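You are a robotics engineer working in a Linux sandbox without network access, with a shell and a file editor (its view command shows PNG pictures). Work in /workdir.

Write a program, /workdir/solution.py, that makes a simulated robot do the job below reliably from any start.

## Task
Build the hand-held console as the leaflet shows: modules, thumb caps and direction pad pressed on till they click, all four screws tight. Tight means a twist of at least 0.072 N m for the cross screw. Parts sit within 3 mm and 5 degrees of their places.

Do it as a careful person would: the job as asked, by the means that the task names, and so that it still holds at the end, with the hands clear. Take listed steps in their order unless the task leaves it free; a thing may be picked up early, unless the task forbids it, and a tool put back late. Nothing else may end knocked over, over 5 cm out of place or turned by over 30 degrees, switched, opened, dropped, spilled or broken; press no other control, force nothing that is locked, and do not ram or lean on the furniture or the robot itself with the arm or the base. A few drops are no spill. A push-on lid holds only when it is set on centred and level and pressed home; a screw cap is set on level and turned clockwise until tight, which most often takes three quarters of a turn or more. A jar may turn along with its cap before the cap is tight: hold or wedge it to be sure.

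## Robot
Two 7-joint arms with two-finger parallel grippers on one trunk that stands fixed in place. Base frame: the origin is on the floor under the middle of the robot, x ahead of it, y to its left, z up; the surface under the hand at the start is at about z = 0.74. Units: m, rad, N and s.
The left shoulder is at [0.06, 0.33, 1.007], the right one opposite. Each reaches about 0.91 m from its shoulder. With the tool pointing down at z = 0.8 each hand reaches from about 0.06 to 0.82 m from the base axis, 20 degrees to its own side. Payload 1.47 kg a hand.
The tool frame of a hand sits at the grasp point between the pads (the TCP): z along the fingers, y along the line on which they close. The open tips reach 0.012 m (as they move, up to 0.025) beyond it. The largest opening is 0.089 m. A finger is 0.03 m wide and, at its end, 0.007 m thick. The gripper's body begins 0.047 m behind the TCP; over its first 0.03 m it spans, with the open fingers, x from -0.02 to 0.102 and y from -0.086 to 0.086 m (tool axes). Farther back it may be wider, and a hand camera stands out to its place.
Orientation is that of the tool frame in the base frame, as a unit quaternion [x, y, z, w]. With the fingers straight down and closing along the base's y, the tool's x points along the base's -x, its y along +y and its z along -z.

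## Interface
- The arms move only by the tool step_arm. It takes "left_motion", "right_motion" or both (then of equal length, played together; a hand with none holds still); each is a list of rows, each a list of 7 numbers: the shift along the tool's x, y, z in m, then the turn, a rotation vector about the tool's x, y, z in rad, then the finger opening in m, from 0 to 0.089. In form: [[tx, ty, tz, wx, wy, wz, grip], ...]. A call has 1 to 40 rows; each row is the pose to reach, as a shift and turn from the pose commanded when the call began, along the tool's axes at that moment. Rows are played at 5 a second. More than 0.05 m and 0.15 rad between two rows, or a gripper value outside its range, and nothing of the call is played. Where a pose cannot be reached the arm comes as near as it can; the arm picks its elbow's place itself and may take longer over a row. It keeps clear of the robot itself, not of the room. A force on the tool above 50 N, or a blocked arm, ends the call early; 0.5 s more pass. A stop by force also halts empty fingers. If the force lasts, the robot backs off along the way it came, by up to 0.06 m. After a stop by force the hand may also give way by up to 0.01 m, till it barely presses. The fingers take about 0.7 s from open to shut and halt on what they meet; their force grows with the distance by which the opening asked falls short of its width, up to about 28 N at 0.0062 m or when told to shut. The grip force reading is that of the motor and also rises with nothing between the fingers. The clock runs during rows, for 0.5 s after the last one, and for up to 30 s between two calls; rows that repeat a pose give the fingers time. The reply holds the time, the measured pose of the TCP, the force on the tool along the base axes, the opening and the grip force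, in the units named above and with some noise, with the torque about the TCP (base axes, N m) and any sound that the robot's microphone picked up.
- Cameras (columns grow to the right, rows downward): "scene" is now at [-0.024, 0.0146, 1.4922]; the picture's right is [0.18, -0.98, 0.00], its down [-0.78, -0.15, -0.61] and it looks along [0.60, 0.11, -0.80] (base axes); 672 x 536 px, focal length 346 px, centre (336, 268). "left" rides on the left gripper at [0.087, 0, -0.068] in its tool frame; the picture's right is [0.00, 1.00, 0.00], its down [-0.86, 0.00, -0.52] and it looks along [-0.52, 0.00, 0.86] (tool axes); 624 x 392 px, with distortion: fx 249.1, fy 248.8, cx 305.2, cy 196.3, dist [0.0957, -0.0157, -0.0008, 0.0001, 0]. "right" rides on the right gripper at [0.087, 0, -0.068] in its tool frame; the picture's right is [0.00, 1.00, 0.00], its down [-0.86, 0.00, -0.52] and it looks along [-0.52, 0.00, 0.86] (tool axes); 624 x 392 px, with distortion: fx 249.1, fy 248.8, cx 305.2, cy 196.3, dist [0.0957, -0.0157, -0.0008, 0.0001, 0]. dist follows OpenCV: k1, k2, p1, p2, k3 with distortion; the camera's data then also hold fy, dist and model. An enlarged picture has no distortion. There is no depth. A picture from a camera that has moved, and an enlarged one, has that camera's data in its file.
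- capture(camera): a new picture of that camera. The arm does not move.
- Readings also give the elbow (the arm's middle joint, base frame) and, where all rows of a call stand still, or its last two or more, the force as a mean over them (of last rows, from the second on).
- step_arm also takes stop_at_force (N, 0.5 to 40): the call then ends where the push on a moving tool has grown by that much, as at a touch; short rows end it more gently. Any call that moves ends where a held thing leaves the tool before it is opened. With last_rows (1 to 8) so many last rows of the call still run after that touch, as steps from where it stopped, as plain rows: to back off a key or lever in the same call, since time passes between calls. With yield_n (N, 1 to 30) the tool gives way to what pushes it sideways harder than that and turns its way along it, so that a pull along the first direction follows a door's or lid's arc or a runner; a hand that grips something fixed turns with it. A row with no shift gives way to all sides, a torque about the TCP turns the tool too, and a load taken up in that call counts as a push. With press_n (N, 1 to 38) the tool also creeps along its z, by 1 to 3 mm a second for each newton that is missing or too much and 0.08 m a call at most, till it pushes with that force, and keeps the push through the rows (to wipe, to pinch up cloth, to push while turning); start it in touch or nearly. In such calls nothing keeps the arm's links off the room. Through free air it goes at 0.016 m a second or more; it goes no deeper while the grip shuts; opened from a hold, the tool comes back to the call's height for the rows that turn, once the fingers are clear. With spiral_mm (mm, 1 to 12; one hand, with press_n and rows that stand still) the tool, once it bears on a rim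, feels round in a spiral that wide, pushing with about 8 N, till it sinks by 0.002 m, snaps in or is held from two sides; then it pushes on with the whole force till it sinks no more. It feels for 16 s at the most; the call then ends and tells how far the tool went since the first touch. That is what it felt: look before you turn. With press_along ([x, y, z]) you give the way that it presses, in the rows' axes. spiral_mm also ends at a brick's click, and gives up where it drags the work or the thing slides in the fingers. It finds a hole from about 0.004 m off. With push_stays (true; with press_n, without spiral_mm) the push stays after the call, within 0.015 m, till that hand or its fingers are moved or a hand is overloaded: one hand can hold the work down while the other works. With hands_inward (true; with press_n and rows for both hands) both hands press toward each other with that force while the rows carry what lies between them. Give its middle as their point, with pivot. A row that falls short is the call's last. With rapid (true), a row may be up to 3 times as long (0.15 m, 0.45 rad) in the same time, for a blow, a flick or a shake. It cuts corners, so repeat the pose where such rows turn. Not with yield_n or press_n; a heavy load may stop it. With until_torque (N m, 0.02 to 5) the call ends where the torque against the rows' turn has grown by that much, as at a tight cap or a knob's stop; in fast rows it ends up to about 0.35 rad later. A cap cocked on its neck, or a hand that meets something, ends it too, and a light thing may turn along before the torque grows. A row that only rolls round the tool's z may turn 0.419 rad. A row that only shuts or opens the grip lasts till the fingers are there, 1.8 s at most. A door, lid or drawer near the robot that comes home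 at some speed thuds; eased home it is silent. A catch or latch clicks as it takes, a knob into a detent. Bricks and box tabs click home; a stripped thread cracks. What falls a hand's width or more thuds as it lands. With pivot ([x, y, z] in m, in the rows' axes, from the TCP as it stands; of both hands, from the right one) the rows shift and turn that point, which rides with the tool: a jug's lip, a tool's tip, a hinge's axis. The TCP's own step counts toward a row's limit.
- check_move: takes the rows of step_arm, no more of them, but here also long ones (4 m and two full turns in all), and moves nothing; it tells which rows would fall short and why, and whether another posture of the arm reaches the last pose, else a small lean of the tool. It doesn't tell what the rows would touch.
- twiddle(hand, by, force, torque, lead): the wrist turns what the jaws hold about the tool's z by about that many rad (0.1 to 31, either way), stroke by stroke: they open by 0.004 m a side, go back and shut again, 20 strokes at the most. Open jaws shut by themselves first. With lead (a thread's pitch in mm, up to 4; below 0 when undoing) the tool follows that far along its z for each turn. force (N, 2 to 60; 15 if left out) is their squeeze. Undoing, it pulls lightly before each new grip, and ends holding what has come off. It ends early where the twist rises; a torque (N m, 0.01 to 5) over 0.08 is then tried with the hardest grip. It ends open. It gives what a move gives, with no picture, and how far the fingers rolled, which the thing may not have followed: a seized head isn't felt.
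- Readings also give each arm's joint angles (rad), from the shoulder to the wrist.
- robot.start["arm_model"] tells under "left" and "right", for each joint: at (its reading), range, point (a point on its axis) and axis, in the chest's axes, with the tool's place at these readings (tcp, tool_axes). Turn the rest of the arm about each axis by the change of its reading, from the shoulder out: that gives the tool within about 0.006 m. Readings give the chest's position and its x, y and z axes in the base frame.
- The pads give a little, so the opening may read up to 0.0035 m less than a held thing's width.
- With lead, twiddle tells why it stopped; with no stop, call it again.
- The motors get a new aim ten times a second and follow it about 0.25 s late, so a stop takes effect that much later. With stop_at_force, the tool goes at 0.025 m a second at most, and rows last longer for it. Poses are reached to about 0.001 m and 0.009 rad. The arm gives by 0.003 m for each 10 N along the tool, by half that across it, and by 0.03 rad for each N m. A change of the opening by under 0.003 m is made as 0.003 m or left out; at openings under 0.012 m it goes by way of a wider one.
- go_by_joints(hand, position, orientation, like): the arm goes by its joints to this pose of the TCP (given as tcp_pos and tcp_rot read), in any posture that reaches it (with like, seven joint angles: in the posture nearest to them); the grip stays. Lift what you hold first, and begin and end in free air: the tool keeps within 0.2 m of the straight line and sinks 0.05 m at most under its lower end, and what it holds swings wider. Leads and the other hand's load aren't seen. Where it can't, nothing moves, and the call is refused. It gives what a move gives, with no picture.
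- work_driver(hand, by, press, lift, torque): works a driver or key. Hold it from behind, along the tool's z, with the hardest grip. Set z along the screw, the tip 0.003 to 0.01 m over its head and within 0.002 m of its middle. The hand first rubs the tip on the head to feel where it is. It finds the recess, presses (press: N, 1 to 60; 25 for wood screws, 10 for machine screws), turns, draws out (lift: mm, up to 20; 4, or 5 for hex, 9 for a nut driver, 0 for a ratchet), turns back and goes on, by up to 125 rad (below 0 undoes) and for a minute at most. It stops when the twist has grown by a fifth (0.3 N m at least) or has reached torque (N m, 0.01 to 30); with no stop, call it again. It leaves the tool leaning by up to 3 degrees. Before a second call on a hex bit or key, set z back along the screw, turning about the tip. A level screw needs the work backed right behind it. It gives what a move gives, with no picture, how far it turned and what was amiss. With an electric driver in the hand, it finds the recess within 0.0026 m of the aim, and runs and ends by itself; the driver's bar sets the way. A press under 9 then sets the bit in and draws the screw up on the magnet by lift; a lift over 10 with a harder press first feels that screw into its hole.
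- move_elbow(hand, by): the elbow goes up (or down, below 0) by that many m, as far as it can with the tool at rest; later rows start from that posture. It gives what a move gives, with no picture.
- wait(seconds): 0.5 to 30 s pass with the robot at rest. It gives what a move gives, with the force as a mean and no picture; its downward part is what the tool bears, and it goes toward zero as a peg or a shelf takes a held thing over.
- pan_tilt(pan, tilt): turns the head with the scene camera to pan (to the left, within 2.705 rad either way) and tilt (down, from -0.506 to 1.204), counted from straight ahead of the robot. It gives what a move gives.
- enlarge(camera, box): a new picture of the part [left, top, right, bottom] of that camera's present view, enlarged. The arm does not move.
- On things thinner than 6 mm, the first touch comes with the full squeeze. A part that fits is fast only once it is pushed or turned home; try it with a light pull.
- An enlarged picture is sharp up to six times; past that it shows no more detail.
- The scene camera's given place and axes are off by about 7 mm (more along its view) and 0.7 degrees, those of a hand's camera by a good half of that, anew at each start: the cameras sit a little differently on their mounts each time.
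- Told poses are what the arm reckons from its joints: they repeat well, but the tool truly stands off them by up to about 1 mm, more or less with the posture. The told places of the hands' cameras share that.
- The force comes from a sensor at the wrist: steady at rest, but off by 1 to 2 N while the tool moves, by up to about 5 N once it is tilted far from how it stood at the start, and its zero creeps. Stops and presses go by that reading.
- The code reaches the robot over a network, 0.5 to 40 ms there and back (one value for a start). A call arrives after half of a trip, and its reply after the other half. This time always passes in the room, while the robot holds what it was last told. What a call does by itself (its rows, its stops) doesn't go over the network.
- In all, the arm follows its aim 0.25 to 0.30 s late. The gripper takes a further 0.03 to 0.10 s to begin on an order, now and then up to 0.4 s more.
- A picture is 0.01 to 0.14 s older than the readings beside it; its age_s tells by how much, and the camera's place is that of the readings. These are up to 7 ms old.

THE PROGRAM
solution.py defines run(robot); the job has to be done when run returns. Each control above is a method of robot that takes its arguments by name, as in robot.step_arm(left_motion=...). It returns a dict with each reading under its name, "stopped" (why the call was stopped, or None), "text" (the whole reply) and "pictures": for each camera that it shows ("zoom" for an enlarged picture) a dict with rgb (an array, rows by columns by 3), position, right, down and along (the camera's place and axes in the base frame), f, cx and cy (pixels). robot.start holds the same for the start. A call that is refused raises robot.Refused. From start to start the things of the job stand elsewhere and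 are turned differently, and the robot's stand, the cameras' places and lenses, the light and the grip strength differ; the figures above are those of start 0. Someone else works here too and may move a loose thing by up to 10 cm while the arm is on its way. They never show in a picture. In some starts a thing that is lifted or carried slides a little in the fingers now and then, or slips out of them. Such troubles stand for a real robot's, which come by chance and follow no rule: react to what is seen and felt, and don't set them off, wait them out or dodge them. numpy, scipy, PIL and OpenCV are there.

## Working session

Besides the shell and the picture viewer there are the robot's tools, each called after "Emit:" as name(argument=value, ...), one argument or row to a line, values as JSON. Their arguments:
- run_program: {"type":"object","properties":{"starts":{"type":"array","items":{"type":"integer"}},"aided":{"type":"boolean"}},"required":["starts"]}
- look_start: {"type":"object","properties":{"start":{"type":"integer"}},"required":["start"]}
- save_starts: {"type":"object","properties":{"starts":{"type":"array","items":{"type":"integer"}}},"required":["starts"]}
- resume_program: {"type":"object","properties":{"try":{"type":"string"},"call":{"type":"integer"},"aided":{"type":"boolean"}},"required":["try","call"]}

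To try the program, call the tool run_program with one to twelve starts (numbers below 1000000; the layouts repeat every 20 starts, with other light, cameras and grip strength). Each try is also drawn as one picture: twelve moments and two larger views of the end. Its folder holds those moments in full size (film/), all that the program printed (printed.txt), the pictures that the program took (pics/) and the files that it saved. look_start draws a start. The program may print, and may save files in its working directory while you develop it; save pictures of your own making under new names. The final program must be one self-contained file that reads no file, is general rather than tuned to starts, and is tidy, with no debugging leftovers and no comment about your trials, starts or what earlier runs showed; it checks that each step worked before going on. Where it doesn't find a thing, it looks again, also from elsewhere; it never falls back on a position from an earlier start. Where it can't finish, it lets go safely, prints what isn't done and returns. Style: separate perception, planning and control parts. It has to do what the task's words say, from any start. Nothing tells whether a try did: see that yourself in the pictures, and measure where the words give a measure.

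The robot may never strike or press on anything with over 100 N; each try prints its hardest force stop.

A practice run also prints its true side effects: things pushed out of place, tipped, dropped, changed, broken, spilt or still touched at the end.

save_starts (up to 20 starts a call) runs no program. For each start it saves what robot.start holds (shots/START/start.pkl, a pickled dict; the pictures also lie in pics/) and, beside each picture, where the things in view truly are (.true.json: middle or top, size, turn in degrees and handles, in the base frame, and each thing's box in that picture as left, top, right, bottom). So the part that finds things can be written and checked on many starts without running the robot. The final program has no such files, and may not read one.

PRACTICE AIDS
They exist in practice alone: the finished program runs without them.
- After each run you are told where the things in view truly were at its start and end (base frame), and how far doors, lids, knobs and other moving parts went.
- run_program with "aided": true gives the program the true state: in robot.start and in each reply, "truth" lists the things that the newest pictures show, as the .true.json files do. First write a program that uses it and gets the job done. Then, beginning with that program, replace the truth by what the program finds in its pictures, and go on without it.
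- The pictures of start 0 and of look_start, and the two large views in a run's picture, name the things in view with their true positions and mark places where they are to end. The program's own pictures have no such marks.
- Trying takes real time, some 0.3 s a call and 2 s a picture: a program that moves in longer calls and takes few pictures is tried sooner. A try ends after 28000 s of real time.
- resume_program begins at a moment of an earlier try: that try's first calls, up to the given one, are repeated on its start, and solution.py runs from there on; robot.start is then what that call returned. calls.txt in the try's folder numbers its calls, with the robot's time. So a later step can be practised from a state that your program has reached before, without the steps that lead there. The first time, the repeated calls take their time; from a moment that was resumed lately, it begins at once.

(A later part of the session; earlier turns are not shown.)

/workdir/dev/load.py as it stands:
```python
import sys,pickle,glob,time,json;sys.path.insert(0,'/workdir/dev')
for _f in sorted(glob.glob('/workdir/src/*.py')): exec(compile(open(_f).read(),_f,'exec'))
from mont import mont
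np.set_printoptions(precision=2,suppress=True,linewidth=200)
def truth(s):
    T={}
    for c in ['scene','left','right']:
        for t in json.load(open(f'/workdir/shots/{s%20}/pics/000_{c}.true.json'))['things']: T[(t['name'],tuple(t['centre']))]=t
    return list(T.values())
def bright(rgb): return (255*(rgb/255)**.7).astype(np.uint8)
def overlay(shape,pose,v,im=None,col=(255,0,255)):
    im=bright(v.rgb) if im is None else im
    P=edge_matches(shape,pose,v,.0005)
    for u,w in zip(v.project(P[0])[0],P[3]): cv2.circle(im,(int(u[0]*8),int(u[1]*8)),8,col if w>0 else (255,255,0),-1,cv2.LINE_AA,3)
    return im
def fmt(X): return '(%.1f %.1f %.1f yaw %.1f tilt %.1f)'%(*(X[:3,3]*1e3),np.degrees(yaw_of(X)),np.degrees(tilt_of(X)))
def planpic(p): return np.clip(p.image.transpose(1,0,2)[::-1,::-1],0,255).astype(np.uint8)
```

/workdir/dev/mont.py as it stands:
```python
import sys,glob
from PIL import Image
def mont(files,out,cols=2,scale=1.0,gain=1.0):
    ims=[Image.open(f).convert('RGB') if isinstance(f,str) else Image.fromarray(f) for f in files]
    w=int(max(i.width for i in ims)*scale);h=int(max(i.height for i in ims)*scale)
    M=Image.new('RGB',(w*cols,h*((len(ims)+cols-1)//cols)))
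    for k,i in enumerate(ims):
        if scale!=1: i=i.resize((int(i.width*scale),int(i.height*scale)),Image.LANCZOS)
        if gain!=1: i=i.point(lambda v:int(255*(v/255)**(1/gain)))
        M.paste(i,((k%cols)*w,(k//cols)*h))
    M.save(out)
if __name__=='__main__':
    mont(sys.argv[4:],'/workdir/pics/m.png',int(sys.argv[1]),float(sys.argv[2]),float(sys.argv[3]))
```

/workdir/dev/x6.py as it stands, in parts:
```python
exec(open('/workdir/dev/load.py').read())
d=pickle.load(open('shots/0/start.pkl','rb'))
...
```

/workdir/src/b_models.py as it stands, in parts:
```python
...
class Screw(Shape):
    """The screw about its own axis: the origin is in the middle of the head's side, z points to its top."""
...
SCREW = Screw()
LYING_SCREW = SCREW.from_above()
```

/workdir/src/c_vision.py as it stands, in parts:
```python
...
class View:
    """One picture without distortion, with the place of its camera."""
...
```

```bash
cd /workdir; cut -c1-230 runs/008_start0/log.txt | head -130; tail -2 runs/008_start0/calls.txt; wc -l src/*.py
```

```text
> set_up [0s]
> look_over_bench [0s]
  #1 t2 r0.6 go_b l [-0.44 -0.73 -0.    2.48 -0.01  1.38 -1.41]  p [ 305.3  447.8 1027.8] F [ 0.5  0.  -0.2] M [0.02 0.07 0.  ] w88.9 g0 
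  #2 t5 r0.6 go_b l [-1.2  -0.33  0.01  2.28  0.    1.19  0.01]  p [199.7 680.7 999.7] F [ 0.3 -0.8  0.2] M [0.12 0.05 0.  ] w88.9 g0 
  #3 t7 r0.6 go_b r [-0.24 -0.73 -0.03  2.55 -0.01  1.32 -1.23]  p [ 323.2 -400.2 1004.3] F [ 0.1 -0.1 -0.1] M [0.01 0.02 0.  ] w88.9 g0 
  #4 t9 r0.7 go_b r [-1.2  -0.33  0.    2.28  0.01  1.19  0.  ]  p [ 199.7 -680.3  999.7] F [-0.3 -0.2 -0.3] M [ 0.03 -0.03  0.  ] w88.9 g0 
  #5 t10 r0.2 pan_ r [-1.2  -0.34  0.    2.28  0.01  1.19  0.  ] {'pan': 0.1, 'tilt': 0.88} p [ 200.2 -680.   999.9] F [-0.1  0.1 -0.1] M [-0.02  0.    0.  ] w88.9 g0 
> candidates back shell [8s]
    recognise back shell [8, 9, 12, 13] (572.3 105.5 736.7 yaw -92.4 tilt 1.0) q0.84 s470 rating 0.84 moved 
> find back shell [9s]
> candidates back shell [9s]
    recognise back shell [8, 9, 12, 13] (572.3 105.5 736.7 yaw -92.4 tilt 1.0) q0.84 s470 rating 0.84 moved 
> inspect back shell (572.3 105.5 736.7 yaw -92.4 tilt 1.0)  [10s]
  #15 t16 r1.3 go_b l [-0.22 -0.74 -0.    2.7  -0.04  1.    0.19]  p [359.8 403.8 972.7] F [ 0.3  0.1 -0.1] M [-0.01  0.04  0.02] w88.9 g0 
  #16 t18 r0.6 go_b l [ 0.38 -0.08  0.04  2.33  0.    0.52  0.  ]  p [520.5 127.  945.8] F [ 0.  -0.5  0.4] M [0.07 0.03 0.04] w88.9 g0 
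    recognise back shell [17, 18] (570.3 106.9 736.0 yaw -91.7 tilt 0.2) q0.92 s751 rating 0.92 moved 
    best_turn back shell [19, 20] (570.2 107.1 735.7 yaw -91.7 tilt 0.2) q0.89 s679 rating 0.89 moved [-0.23 -0.06 -0.3   0.03  0.19  0.42]
> calibrate left (570.2 107.1 735.7 yaw -91.7 tilt 0.2) [15s]
  #21 t20 r0.3 step l 2x[ 0.  0.  0.  0.  0.  0. 89.]  p [520.8 128.  945.7] F [ 0.4 -0.5 -0.1] M [0.07 0.07 0.04] w88.9 g0 left joints allow a turn about the tool's z of: [2.967, -2.967]
  #22 t24 r1.0 go_b l [ 0.31  0.98  0.04  0.89  0.09  1.63 -2.81]  p [625.2 106.1 841.4] F [-0.1  0.3  0.2] M [-0.03 -0.03 -0.01] w88.9 g0 
    track back shell [23, 24] (577.1 106.8 735.4 yaw -91.7 tilt 0.2) q0.87 s585  moved [ 0.12  6.92 -0.3   6.43 -0.66 -0.09]
    fit back shell [23, 24] (577.1 106.8 735.4 yaw -91.7 tilt 0.2) q0.87 s585  moved [ 0.    0.   -0.    0.23  0.01  0.  ]
    mount [0. 0. 0. 0. 0. 0.] (577.1 106.8 735.4 yaw -91.7 tilt 0.2) [0.]
  #25 t25 r0.4 go_b l [ 0.01  1.06  0.08  0.82  0.46  1.76 -2.33]  p [641.6 179.8 853.2] F [-0.2  0.   0.1] M [ 0.05 -0.03 -0.03] w88.9 g0 
    track back shell [26, 27] (575.0 108.6 734.6 yaw -91.7 tilt 0.2) q0.89 s531  moved [-1.71 -2.22 -0.76 -2.23  3.2  -0.35]
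    fit back shell [26, 27] (575.0 108.6 734.6 yaw -91.7 tilt 0.3) q0.89 s531  moved [ 0.   -0.   -0.01  0.08  0.03 -0.  ]
    mount [-1.39 -2.27 -0.53  3.87 -1.28  0.85] (574.0 105.2 735.7 yaw -91.7 tilt 0.0) [0.15 0.2 ]
  #28 t28 r0.6 go_b l [-0.02  0.36 -0.01  2.02  0.91  1.01 -2.2 ]  p [569.  210.4 853.5] F [ 0.   0.2 -0.4] M [-0.02  0.03 -0.02] w88.9 g0 
    track back shell [29, 30, 31] (575.2 105.4 736.0 yaw -91.8 tilt 0.0) q0.88 s388  moved [-0.18  1.16  0.31 -0.1   0.29 -1.06]
    fit back shell [29, 30, 31] (575.2 105.4 736.0 yaw -91.8 tilt 0.0) q0.88 s388  moved [-0.    0.    0.   -0.01  0.01 -0.  ]
    mount [-0.19 -1.7  -3.42  4.23 -1.73  0.69] (574.0 106.4 738.6 yaw -91.7 tilt 0.0) [0.2  0.35 0.14]
  #32 t30 r0.5 go_b l [ 0.25  0.41 -0.04  1.83  0.46  1.03 -1.65]  p [568.4 145.3 859. ] F [ 0.3 -0.4 -0.3] M [ 0.06  0.04 -0.04] w88.9 g0 
  #33 t31 r0.5 go_b l [ 0.44  0.43  0.02  1.77 -0.    0.94 -1.11]  p [568.6  78.9 863.3] F [-0.2  0.7  0.2] M [-0.1  -0.02  0.  ] w88.9 g0 
    track back shell [34, 35, 36] (573.6 106.7 739.3 yaw -91.8 tilt 0.2) q0.88 s537  moved [-0.3  -0.48  0.64  3.68 -1.21 -0.63]
    fit back shell [34, 35, 36] (573.6 106.7 739.3 yaw -91.8 tilt 0.2) q0.88 s535  moved [-0.   -0.    0.01  0.2  -0.06 -0.04]
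    mount [-0.33 -2.05 -3.87  3.66 -1.84  6.44] (573.8 106.3 739.2 yaw -92.1 tilt 0.0) [0.3  0.35 0.23 0.38]
  #37 t35 r1.1 go_b l [ 0.51  0.16 -0.04  2.37 -0.51  0.32  0.93]  p [513.2 107.3 840.7] F [ 1.2 -0.6  0.1] M [0.07 0.17 0.06] w88.9 g0 
    track back shell [38, 39] (573.9 105.9 739.1 yaw -92.0 tilt 0.1) q0.87 s591  moved [ 0.41  0.12 -0.08 -1.05  1.5   0.38]
    fit back shell [38, 39] (573.9 105.9 739.1 yaw -92.0 tilt 0.1) q0.87 s590  moved [ 0.02  0.   -0.   -0.1   0.25  0.02]
    mount [-0.65 -2.07 -3.92  3.69 -1.1   6.05] (573.9 106.2 739.2 yaw -92.0 tilt 0.0) [0.36 0.33 0.27 0.38 0.15]
  #40 t38 r0.7 go_b l [ 0.53  0.46 -0.04  1.73  0.02  0.96  2.05]  p [568.   56.9 863.6] F [-0.1 -0.2  0.5] M [ 0.03 -0.01  0.  ] w88.9 g0 
    track back shell [41, 42] (574.2 105.7 739.0 yaw -92.0 tilt 0.1) q0.79 s362  moved [ 0.48  0.32 -0.21 -1.92  0.04  0.34]
    fit back shell [41, 42] (574.2 105.7 739.0 yaw -92.0 tilt 0.2) q0.80 s363  moved [ 0.   -0.    0.01 -1.1  -0.06 -0.07]
    mount [-0.79 -2.15 -4.15  3.59 -0.8   5.64] (574.0 106.1 739.4 yaw -92.0 tilt 0.0) [0.48 0.35 0.28 0.37 0.06 0.35]
  #43 t40 r0.5 go_b l [ 0.63  0.72  0.    1.31 -0.26  1.37  2.21]  p [568.4  32.4 857.5] F [ 1.3  0.1 -0.3] M [0.01 0.16 0.08] w88.9 g0 
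  #44 t41 r0.4 go_b l [ 0.79  1.13 -0.05  0.69 -0.47  1.83  2.33]  p [569.8   6.2 852.8] F [ 0.6 -0.7  0.1] M [0.05 0.03 0.09] w88.9 g0 
    track back shell [45, 46, 47] (573.5 106.3 738.7 yaw -92.0 tilt 0.1) q0.88 s387  moved [-0.17 -0.54 -0.63  0.73 -1.88  0.35]
    fit back shell [45, 46, 47] (573.5 106.3 738.7 yaw -92.0 tilt 0.1) q0.88 s387  moved [-0.    0.   -0.   -0.02  0.   -0.  ]
    mount [-0.71 -1.97 -4.21  4.15 -0.78  5.78] (573.9 106.2 739.4 yaw -92.0 tilt 0.0) [0.32 0.42 0.31 0.42 0.11 0.42 0.69]
> choose back shell (573.9 106.2 739.4 yaw -92.0 tilt 0.0)    [32s]
> pick left back shell (573.9 106.2 739.4 yaw -92.0 tilt 0.0)  [32s]
  #48 t45 r1.0 go_b l [ 0.53  0.74  0.    1.31 -0.26  1.35  0.53]  p [598.9  81.  845.2] F [0.6 0.2 0.3] M [-0.05  0.06  0.04] w88.9 g0 
  #49 t48 r0.7 go_b l [ 0.28  0.56  0.02  1.66 -0.01  0.93 -1.3 ]  p [628.3 154.9 836.5] F [ 0.1  0.  -0.1] M [0.01 0.02 0.  ] w88.9 g0 
  #50 t50 r0.5 step l 2x[ 0.  0.  0.  0.  0.  0. 17.]  p [628.2 155.  836.6] F [-0.2  0.2  0. ] M [-0.02 -0.02  0.  ] w17.2 g0 left joints allow a turn about the tool's z of: [2.269, -4.887]
    track back shell [51, 52] (574.1 106.0 739.7 yaw -91.9 tilt 0.1) q0.86 s345  moved [ 0.17  0.21  0.29  1.01 -0.68  1.14]
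  #53 t51 r0.6 step l 2x[50.58 -0.03  5.53  2.95 -0.7   0.96 17.  ]  p [626.7 104.3 831.6] F [-0.2  0.1  0.2] M [-0.01 -0.03  0.  ] w17.2 g0 left joints allow a turn about the tool's z of: [2.269, -4.712]
  #54 t52 r0.4 step l 2x[-0.13  0.23 15.26 -4.1   0.84  0.96 17.  ] {'stop_at_force': 5} p [626.6 104.6 815.7] F [ 0.  -0.1 -0.1] M [0.02 0.01 0.  ] w17.2 g0 left joints allow a turn about the tool's z of: [2.269, -4.712]
    settle_fit back shell [51, 52, 55, 56] (574.1 106.0 739.6 yaw -92.0 tilt 0.1) q0.85 s612  moved [-0.05 -0.07 -0.03  0.79 -0.39 -0.6 ]
    settle_fit back shell [55, 56] (574.0 106.1 739.5 yaw -92.0 tilt 0.1) q0.86 s277  moved [-0.08 -0.11 -0.13 -0.41 -0.38  0.12]
  #57 t59 r1.8 step l 32x[ 0.11  0.05 47.03  4.94 -1.72  1.   17.  ] {'stop_at_force': 3.5} p [626.3 104.6 768.5] F [-0.2  0.2  0.7] M [-0.03 -0.03  0.01] w17.2 g0 left joints allow a turn about the tool's z of: [2.269, -4.712]
  #58 t61 r0.7 step l 2x[0. 0. 0. 0. 0. 0. 0.]  p [626.3 104.7 768.5] F [0.  0.7 0.5] M [-0.22  0.03 -0.01] w2.9 g25 left joints allow a turn about the tool's z of: [2.269, -4.712]
  #59 t62 r0.8 step l 4x[-0.   -0.03 -6.    0.    0.    0.    0.  ]  p [626.1 104.9 774.8] F [ 0.2  0.  -1.2] M [ 0.01 -0.04  0.  ] w2.9 g25 left joints allow a turn about the tool's z of: [2.269, -4.712]
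  #60 t64 r0.8 step l 5x[ -0.01  -0.49 -60.58   0.     0.     0.     0.  ]  p [626.8 104.3 834.7] F [ 0.5  0.1 -1.2] M [0. 0. 0.] w2.9 g25 left joints allow a turn about the tool's z of: [2.269, -4.712]
> put_down left (312.0 116.0 736.7 yaw -112.4 tilt 0.0)  [42s]
  #61 t66 r1.0 go_b l [ 0.58 -0.07  0.08  2.55  0.01  0.66 -1.31]  p [360.3  96.1 834.6] F [ 0.2  0.  -1.7] M [-0.02 -0.02  0.  ] w2.9 g25 
> check_hold left [43s]
    fit back shell [62, 63] (312.1 115.8 804.9 yaw -112.2 tilt 1.3) q0.77 s189  moved [-0.26  0.16 -0.79 21.82  4.8   3.06]
  #64 t66 r0.3 step l 1x[ -0.04  -0.48   0.07 -22.14   2.42   2.42   0.  ]  p [360.3  96.4 834.4] F [ 0.1 -0.3 -0.8] M [ 0.02 -0.04 -0.01] w2.9 g25 left joints allow a turn about the tool's z of: [1.745, -4.363]
  #65 t70 r1.2 step l 7x[ 0.28 -1.62 61.46 -1.62  4.07  5.26  0.  ] {'stop_at_force': 5} p [361.1  95.3 772.7] F [ 0.2 -0.2 -1.2] M [ 0.01 -0.04  0.  ] w2.9 g25 left joints allow a turn about the tool's z of: [1.745, -4.538]
  #66 t72 r1.0 step l 14x[-0.03 -0.17  8.    0.    0.    0.    0.  ] {'stop_at_force': 3.0} p [361.7  94.9 768.6] F [-0.1  0.2  1.2] M [ 0.2  -0.12  0.03] w3.3 g25 left joints allow a turn about the tool's z of: [1.745, -4.538] | 
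  #67 t73 r0.4 step l 2x[ 0.  0.  0.  0.  0.  0. 17.]  p [361.7  95.  768.6] F [0.2 0.  0.3] M [0.01 0.04 0.  ] w16.7 g0 left joints allow a turn about the tool's z of: [1.745, -4.538]
  #68 t75 r0.4 step l 5x[  0.52   1.12 -62.85   0.     0.     0.    17.  ]  p [360.8  95.7 831.6] F [ 0.4 -0.4  0.5] M [0.06 0.07 0.  ] w16.7 g0 left joints allow a turn about the tool's z of: [1.745, -4.363]
> find back shell [47s]
> inspect back shell (313.0 115.3 740.3 yaw -112.6 tilt 0.3)  [47s]
  #69 t80 r1.3 go_b l [ 1.04 -0.37  0.06  2.47 -0.36  1.19  2.05]  p [272.4  75.2 952.9] F [ 1.  -0.5  0.2] M [0.05 0.14 0.09] w16.7 g0 
  #70 t81 r0.5 step l 2x[ 0.  0.  0.  0.  0.  0. 89.]  p [272.5  75.  953. ] F [ 1.  -0.8  0.1] M [0.1  0.15 0.1 ] w88.9 g0 left joints allow a turn about the tool's z of: [5.934, -1.047]
    recognise back shell [71, 72] (312.7 115.3 739.5 yaw -112.6 tilt 0.1) q0.92 s601 rating 0.92 moved 
    best_turn back shell [73, 74, 75] (312.6 115.3 739.6 yaw -112.7 tilt 0.1) q0.86 s490 rating 0.86 moved [ 0.05 -0.04  0.07  1.55 -0.23 -0.61]
> calibrate right (312.6 115.3 739.6 yaw -112.7 tilt 0.1) [52s]
  #76 t84 r0.4 go_b l [ 0.71 -0.81  0.04  2.7  -0.23  1.41  1.71]  p [253.4 227.5 964.8] F [ 0.5 -0.2  0.1] M [0.01 0.08 0.05] w88.9 g0 
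  #77 t85 r0.5 go_b l [-0.04 -1.07  0.01  2.78 -0.17  1.5   0.98]  p [235.3 378.2 976.9] F [0.4 0.1 0.1] M [-0.01  0.05  0.01] w88.9 g0 
  #78 t87 r0.6 go_b l [-0.8  -0.78 -0.02  2.62 -0.1   1.32  0.3 ]  p [217.8 529.8 988.6] F [ 0.  -0.2  0.7] M [0.03 0.   0.  ] w88.9 g0 
  #79 t88 r0.4 go_b l [-1.2  -0.33  0.    2.27  0.    1.2   0.  ]  p [199.1 681.2 999.3] F [ 0.1 -0.1  0. ] M [0.03 0.03 0.  ] w88.9 g0 
  #80 t89 r0.3 step r 2x[ 0.  0.  0.  0.  0.  0. 89.]  p [ 200.2 -679.7 1000.2] F [-0.1 -0.4  0. ] M [ 0.05 -0.01 -0.01] w88.9 g0 right joints allow a turn about the tool's z of: [4.014, -4.014]
  #81 t91 r0.5 go_b r [-0.79 -0.69  0.01  2.63  0.13  1.34 -0.69]  p [ 253.6 -480.5  963.4] F [-0.2 -0.1  0. ] M [ 0.02 -0.04 -0.02] w88.9 g0 
  #82 t92 r0.6 go_b r [-0.04 -0.55 -0.01  2.65  0.28  1.29 -1.1 ]  p [ 307.2 -282.3  928.5] F [-0.3 -0.2  0.4] M [ 0.03 -0.07 -0.05] w88.9 g0 
  #83 t94 r0.4 go_b r [ 0.32  0.08  0.14  2.19  0.43  1.25 -1.78]  p [361.1 -83.2 892.4] F [-0.3 -0.4  0.4] M [ 0.03 -0.06 -0.09] w88.9 g0 
  #84 t96 r0.6 go_b r [ 0.67  0.98  0.06  0.95  0.41  1.78 -2.46]  p [415.3 115.6 856.1] F [-0.6 -0.5  0.2] M [ 0.05 -0.05 -0.1 ] w88.9 g0 
    track back shell [85, 86] (311.7 116.0 738.3 yaw -112.5 tilt 1.5) q0.54 s422  moved [ -0.31  -1.14  -1.3  -26.23  -4.44   3.5 ]
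    fit back shell [85, 86] (311.7 116.0 738.2 yaw -112.5 tilt 1.7) q0.54 s422  moved [-0.06 -0.01 -0.11 -4.84 -1.54 -0.65]
  #87 t98 r0.6 go_b r [ 0.56  0.36  0.03  2.04  0.94  1.13 -2.52]  p [364.5  65.4 857.9] F [-0.5  0.2  0.1] M [-0.01 -0.06 -0.09] w88.9 g0 
  #88 t100 r0.4 go_b r [ 0.69 -0.11  0.14  2.64  1.52  0.47 -2.1 ]  p [312.9  13.5 857.6] F [-0.5  0.5  0.4] M [-0.08 -0.09 -0.1 ] w88.9 g0 
    track back shell [89, 90] (311.3 112.6 739.0 yaw -112.7 tilt 0.3) q0.55 s230  moved [ 2.91 -0.2  -0.63  3.89 -1.2  -1.22]
    fit back shell [89, 90] (311.2 112.7 738.7 yaw -112.8 tilt 0.4) q0.55 s230  moved [-0.06 -0.11 -0.26  0.87  2.04 -0.95]
    mount [0. 0. 0. 0. 0. 0.] (311.2 112.7 738.7 yaw -112.8 tilt 0.4) [0.]
  #91 t103 r0.7 go_b r [ 1.02  0.13 -0.    2.18  0.    0.83 -1.34]  p [305.4  71.6 868.4] F [0.  0.2 0. ] M [-0.03 -0.02 -0.01] w88.9 g0 
    track back shell [92, 93] (310.8 116.1 737.8 yaw -112.9 tilt 0.2) q0.69 s524  moved [-2.93 -1.72 -0.85 -4.45 -5.59 -1.51]
    fit back shell [92, 93] (310.7 116.0 737.8 yaw -112.8 tilt 0.1) q0.69 s524  moved [ 0.1  -0.01 -0.02  0.59  1.41  0.83]
    mount [-2.71 -1.53  1.94 -2.52  2.11  3.61] (309.3 114.3 735.9 yaw -113.0 tilt 0.4) [0.97 0.31]
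  #94 t107 r1.2 go_b r [ 1.29  0.18 -0.03  2.24 -0.57  0.68  1.71]  p [256.1 116.  845.6] F [0.5 0.  0.2] M [0.   0.05 0.  ] w88.9 g0 
    track back shell [95, 96] (310.1 117.5 733.0 yaw -112.8 tilt 0.3) q0.92 s695  moved [-3.28 -0.54 -2.91 -8.68 -5.59  3.  ]
    fit back shell [95, 96] (310.1 117.5 732.9 yaw -112.8 tilt 0.2) q0.92 s690  moved [-0.04  0.01 -0.14  1.04  0.94 -0.08]
    mount [-0.04 -1.7   3.2   1.15 -2.84  8.75] (310.8 115.7 734.2 yaw -113.2 tilt 0.1) [1.83 0.06 2.58]
  #97 t110 r0.8 go_b r [ 1.08 -0.15 -0.01  2.67 -1.98  0.2   2.2 ]  p [240.8  42.8 857.3] F [0.9 0.9 0.1] M [-0.09  0.05 -0.03] w88.9 g0 
    track back shell [98, 99] (310.8 116.1 734.5 yaw -113.2 tilt 0.1) q0.62 s259  moved [-0.38 -0.19  0.34 -2.55 -0.36  1.35]
    fit back shell [98, 99] (311.0 115.8 733.8 yaw -112.9 tilt 0.7) q0.63 s261  moved [ 0.14  0.31 -0.73 -4.76  9.23  4.87]
    mount [-0.24 -1.74  3.08  0.43 -1.35  5.56] (310.8 115.6 734.2 yaw -113.0 tilt 0.1) [1.89 0.16 2.5  0.39]
  #100 t112 r0.7 go_b r [ 1.44  0.21  0.08  2.3  -1.27  0.98  2.61]  p [240.8 116.  858. ] F [ 1.2  0.6 -0.4] M [-0.03  0.02 -0.05] w88.9 g0 
  REFUSED go_by_joints it found no way there; nothing moved
Traceback (most recent call last):
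  File "solution.py", line 1122, in swing
    self.note(self.robot.go_by_joints(hand=self.side, position=(pose[:3, 3] - self.bias[:3, 3]).tolist(),
              ~~~~~~~~~~~~~~~~~~~~~~~^^^^^^^^^^^^^^^^^^^^^^^^^^^^^^^^^^^^^^^^^^^^^^^^^^^^^^^^^^^^^^^^^^^^
  File "solution.py", line 1549, in call
    try: o = f(**k)
             ~^^^^^
Refused: it found no way there; nothing moved

During handling of the above exception, another exception occurred:

Traceback (most recent call last):
  File "solution.py", line 1613, in run
    try: main(robot)
99 110.2 s enlarge
100 112.5 s go_by_joints
   93 src/a_geometry.py
  246 src/b_models.py
  224 src/c_vision.py
  211 src/d_survey.py
  193 src/e_planning.py
  195 src/f_control.py
  368 src/g_job.py
 1530 total
```

View /workdir/runs/008_start0/film.png

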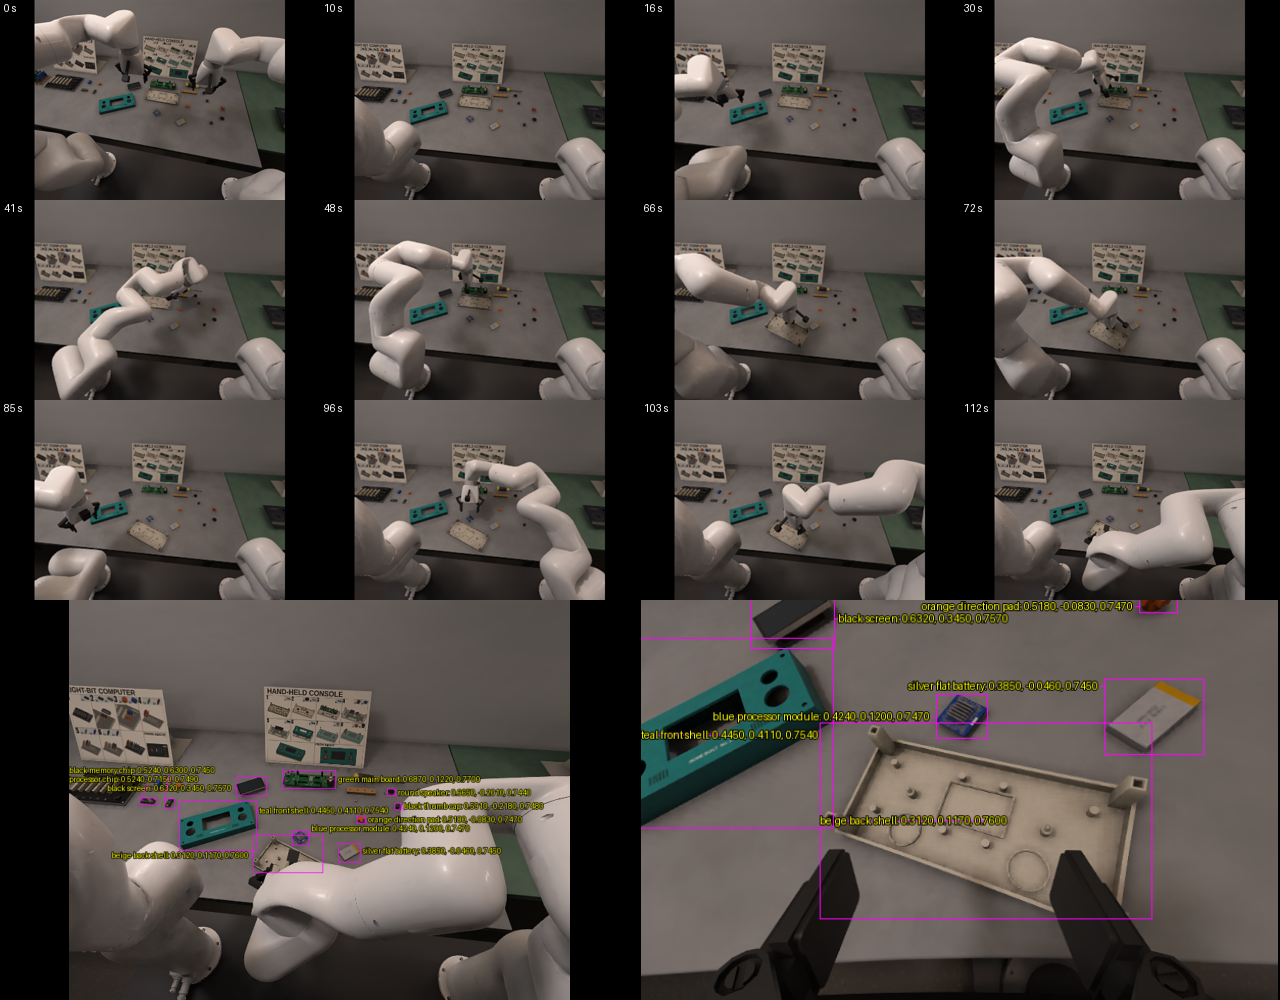

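```bash
cd /workdir; ls runs/008_start0/pics | head -8; ls runs/008_start0/pics | tail -4; du -sh runs/008_start0; df -h . | tail -1
cat > dev/fv.py <<'E'
exec(open('/workdir/dev/load.py').read())
from PIL import Image
import os
SHAPES = {s.name + ('*' if s is SCREW else ''): s for s in list(globals().values()) if isinstance(s, Shape)}
def load_fits(run):
    run=glob.glob(f'/workdir/runs/{run}*')[0]
    F=pickle.load(open(run+'/fits.pkl','rb'));files=sorted(glob.glob(run+'/pics/*.png'))
    index={}
    for f in files:
        j=json.load(open(f[:-4]+'.json'))
        j=j.get('camera',j) if isinstance(j.get('camera'),dict) else j
        index.setdefault((tuple(np.round(j['position'],4)),round(j['cx'],1),round(j['cy'],1)),[]).append(f)
    def views(entry):
        out=[]
        for n,p,m,c in entry[4]:
            fs=index[(tuple(np.round(p['position'],4)),round(p['cx'],1),round(p['cy'],1))]
            v=View(dict(p,rgb=np.array(Image.open(fs[-1]).convert('RGB'))),m,c);v.n=n;out.append(v)
        return out
    return F,views
def last_with(F,n): return [e for e in F if any(v[0]==n for v in e[4])]
if __name__=='__main__' and len(sys.argv)>2:
    F,views=load_fits(sys.argv[1]);ims=[]
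    for n in map(int,sys.argv[2:]):
        E=last_with(F,n);v=[v for v in views(E[-1]) if v.n==n][0];im=None
        for k,(name,e) in enumerate({e[1]:e for e in E}.items()):
            sh,X=SHAPES[name],e[2]
            if sh is LYING_SCREW: sh,X=SCREW,X@Screw.LYING
            im=overlay(sh,X,v,im,[(255,0,255),(0,255,0),(0,128,255)][k%3])
        cv2.putText(im,str(n),(5,20),0,.6,(255,255,0),2);ims.append(im)
    mont(ims,'/workdir/pics/m.png',2 if len(ims)<5 else 3,1 if len(ims)<5 else .8)
E
cat runs/008_start0/pics/*5_zoom.json | head -c 600; python3 dev/fv.py 008 85 86 89 90 92 98
```

```text
000_left.json
000_left.png
000_right.json
000_right.png
000_scene.json
000_scene.png
007_scene.json
007_scene.png
114_zoom.json
114_zoom.png
115_zoom.json
115_zoom.png
20M	runs/008_start0
/dev/vda        252G  1.9G   80G   3% /
{"position": [-0.0208, 0.0081, 1.4951], "right": [0.0995, -0.995, 0.0], "down": [-0.7681, -0.0768, -0.6357], "along": [0.6325, 0.0632, -0.772], "f": 1374.9, "cx": -378.7, "cy": -160.0, "age_s": 0.048}{"position": [0.3122, 0.1144, 1.0482], "right": [0.7155, -0.6986, 0.001], "down": [-0.6887, -0.7051, 0.1684], "along": [-0.1169, -0.1212, -0.9857], "f": 813.2, "cx": 328.7, "cy": 356.2, "age_s": 0.045}{"position": [0.254, 0.0564, 0.9648], "right": [0.7079, -0.7063, 0.0037], "down": [-0.694, -0.6966, -0.1819], "along": [0.131, 0.1263, -0.9833], "f": 568.0, "cx": 291.5, "cy": 81.4, "age_s": 0.038}
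```

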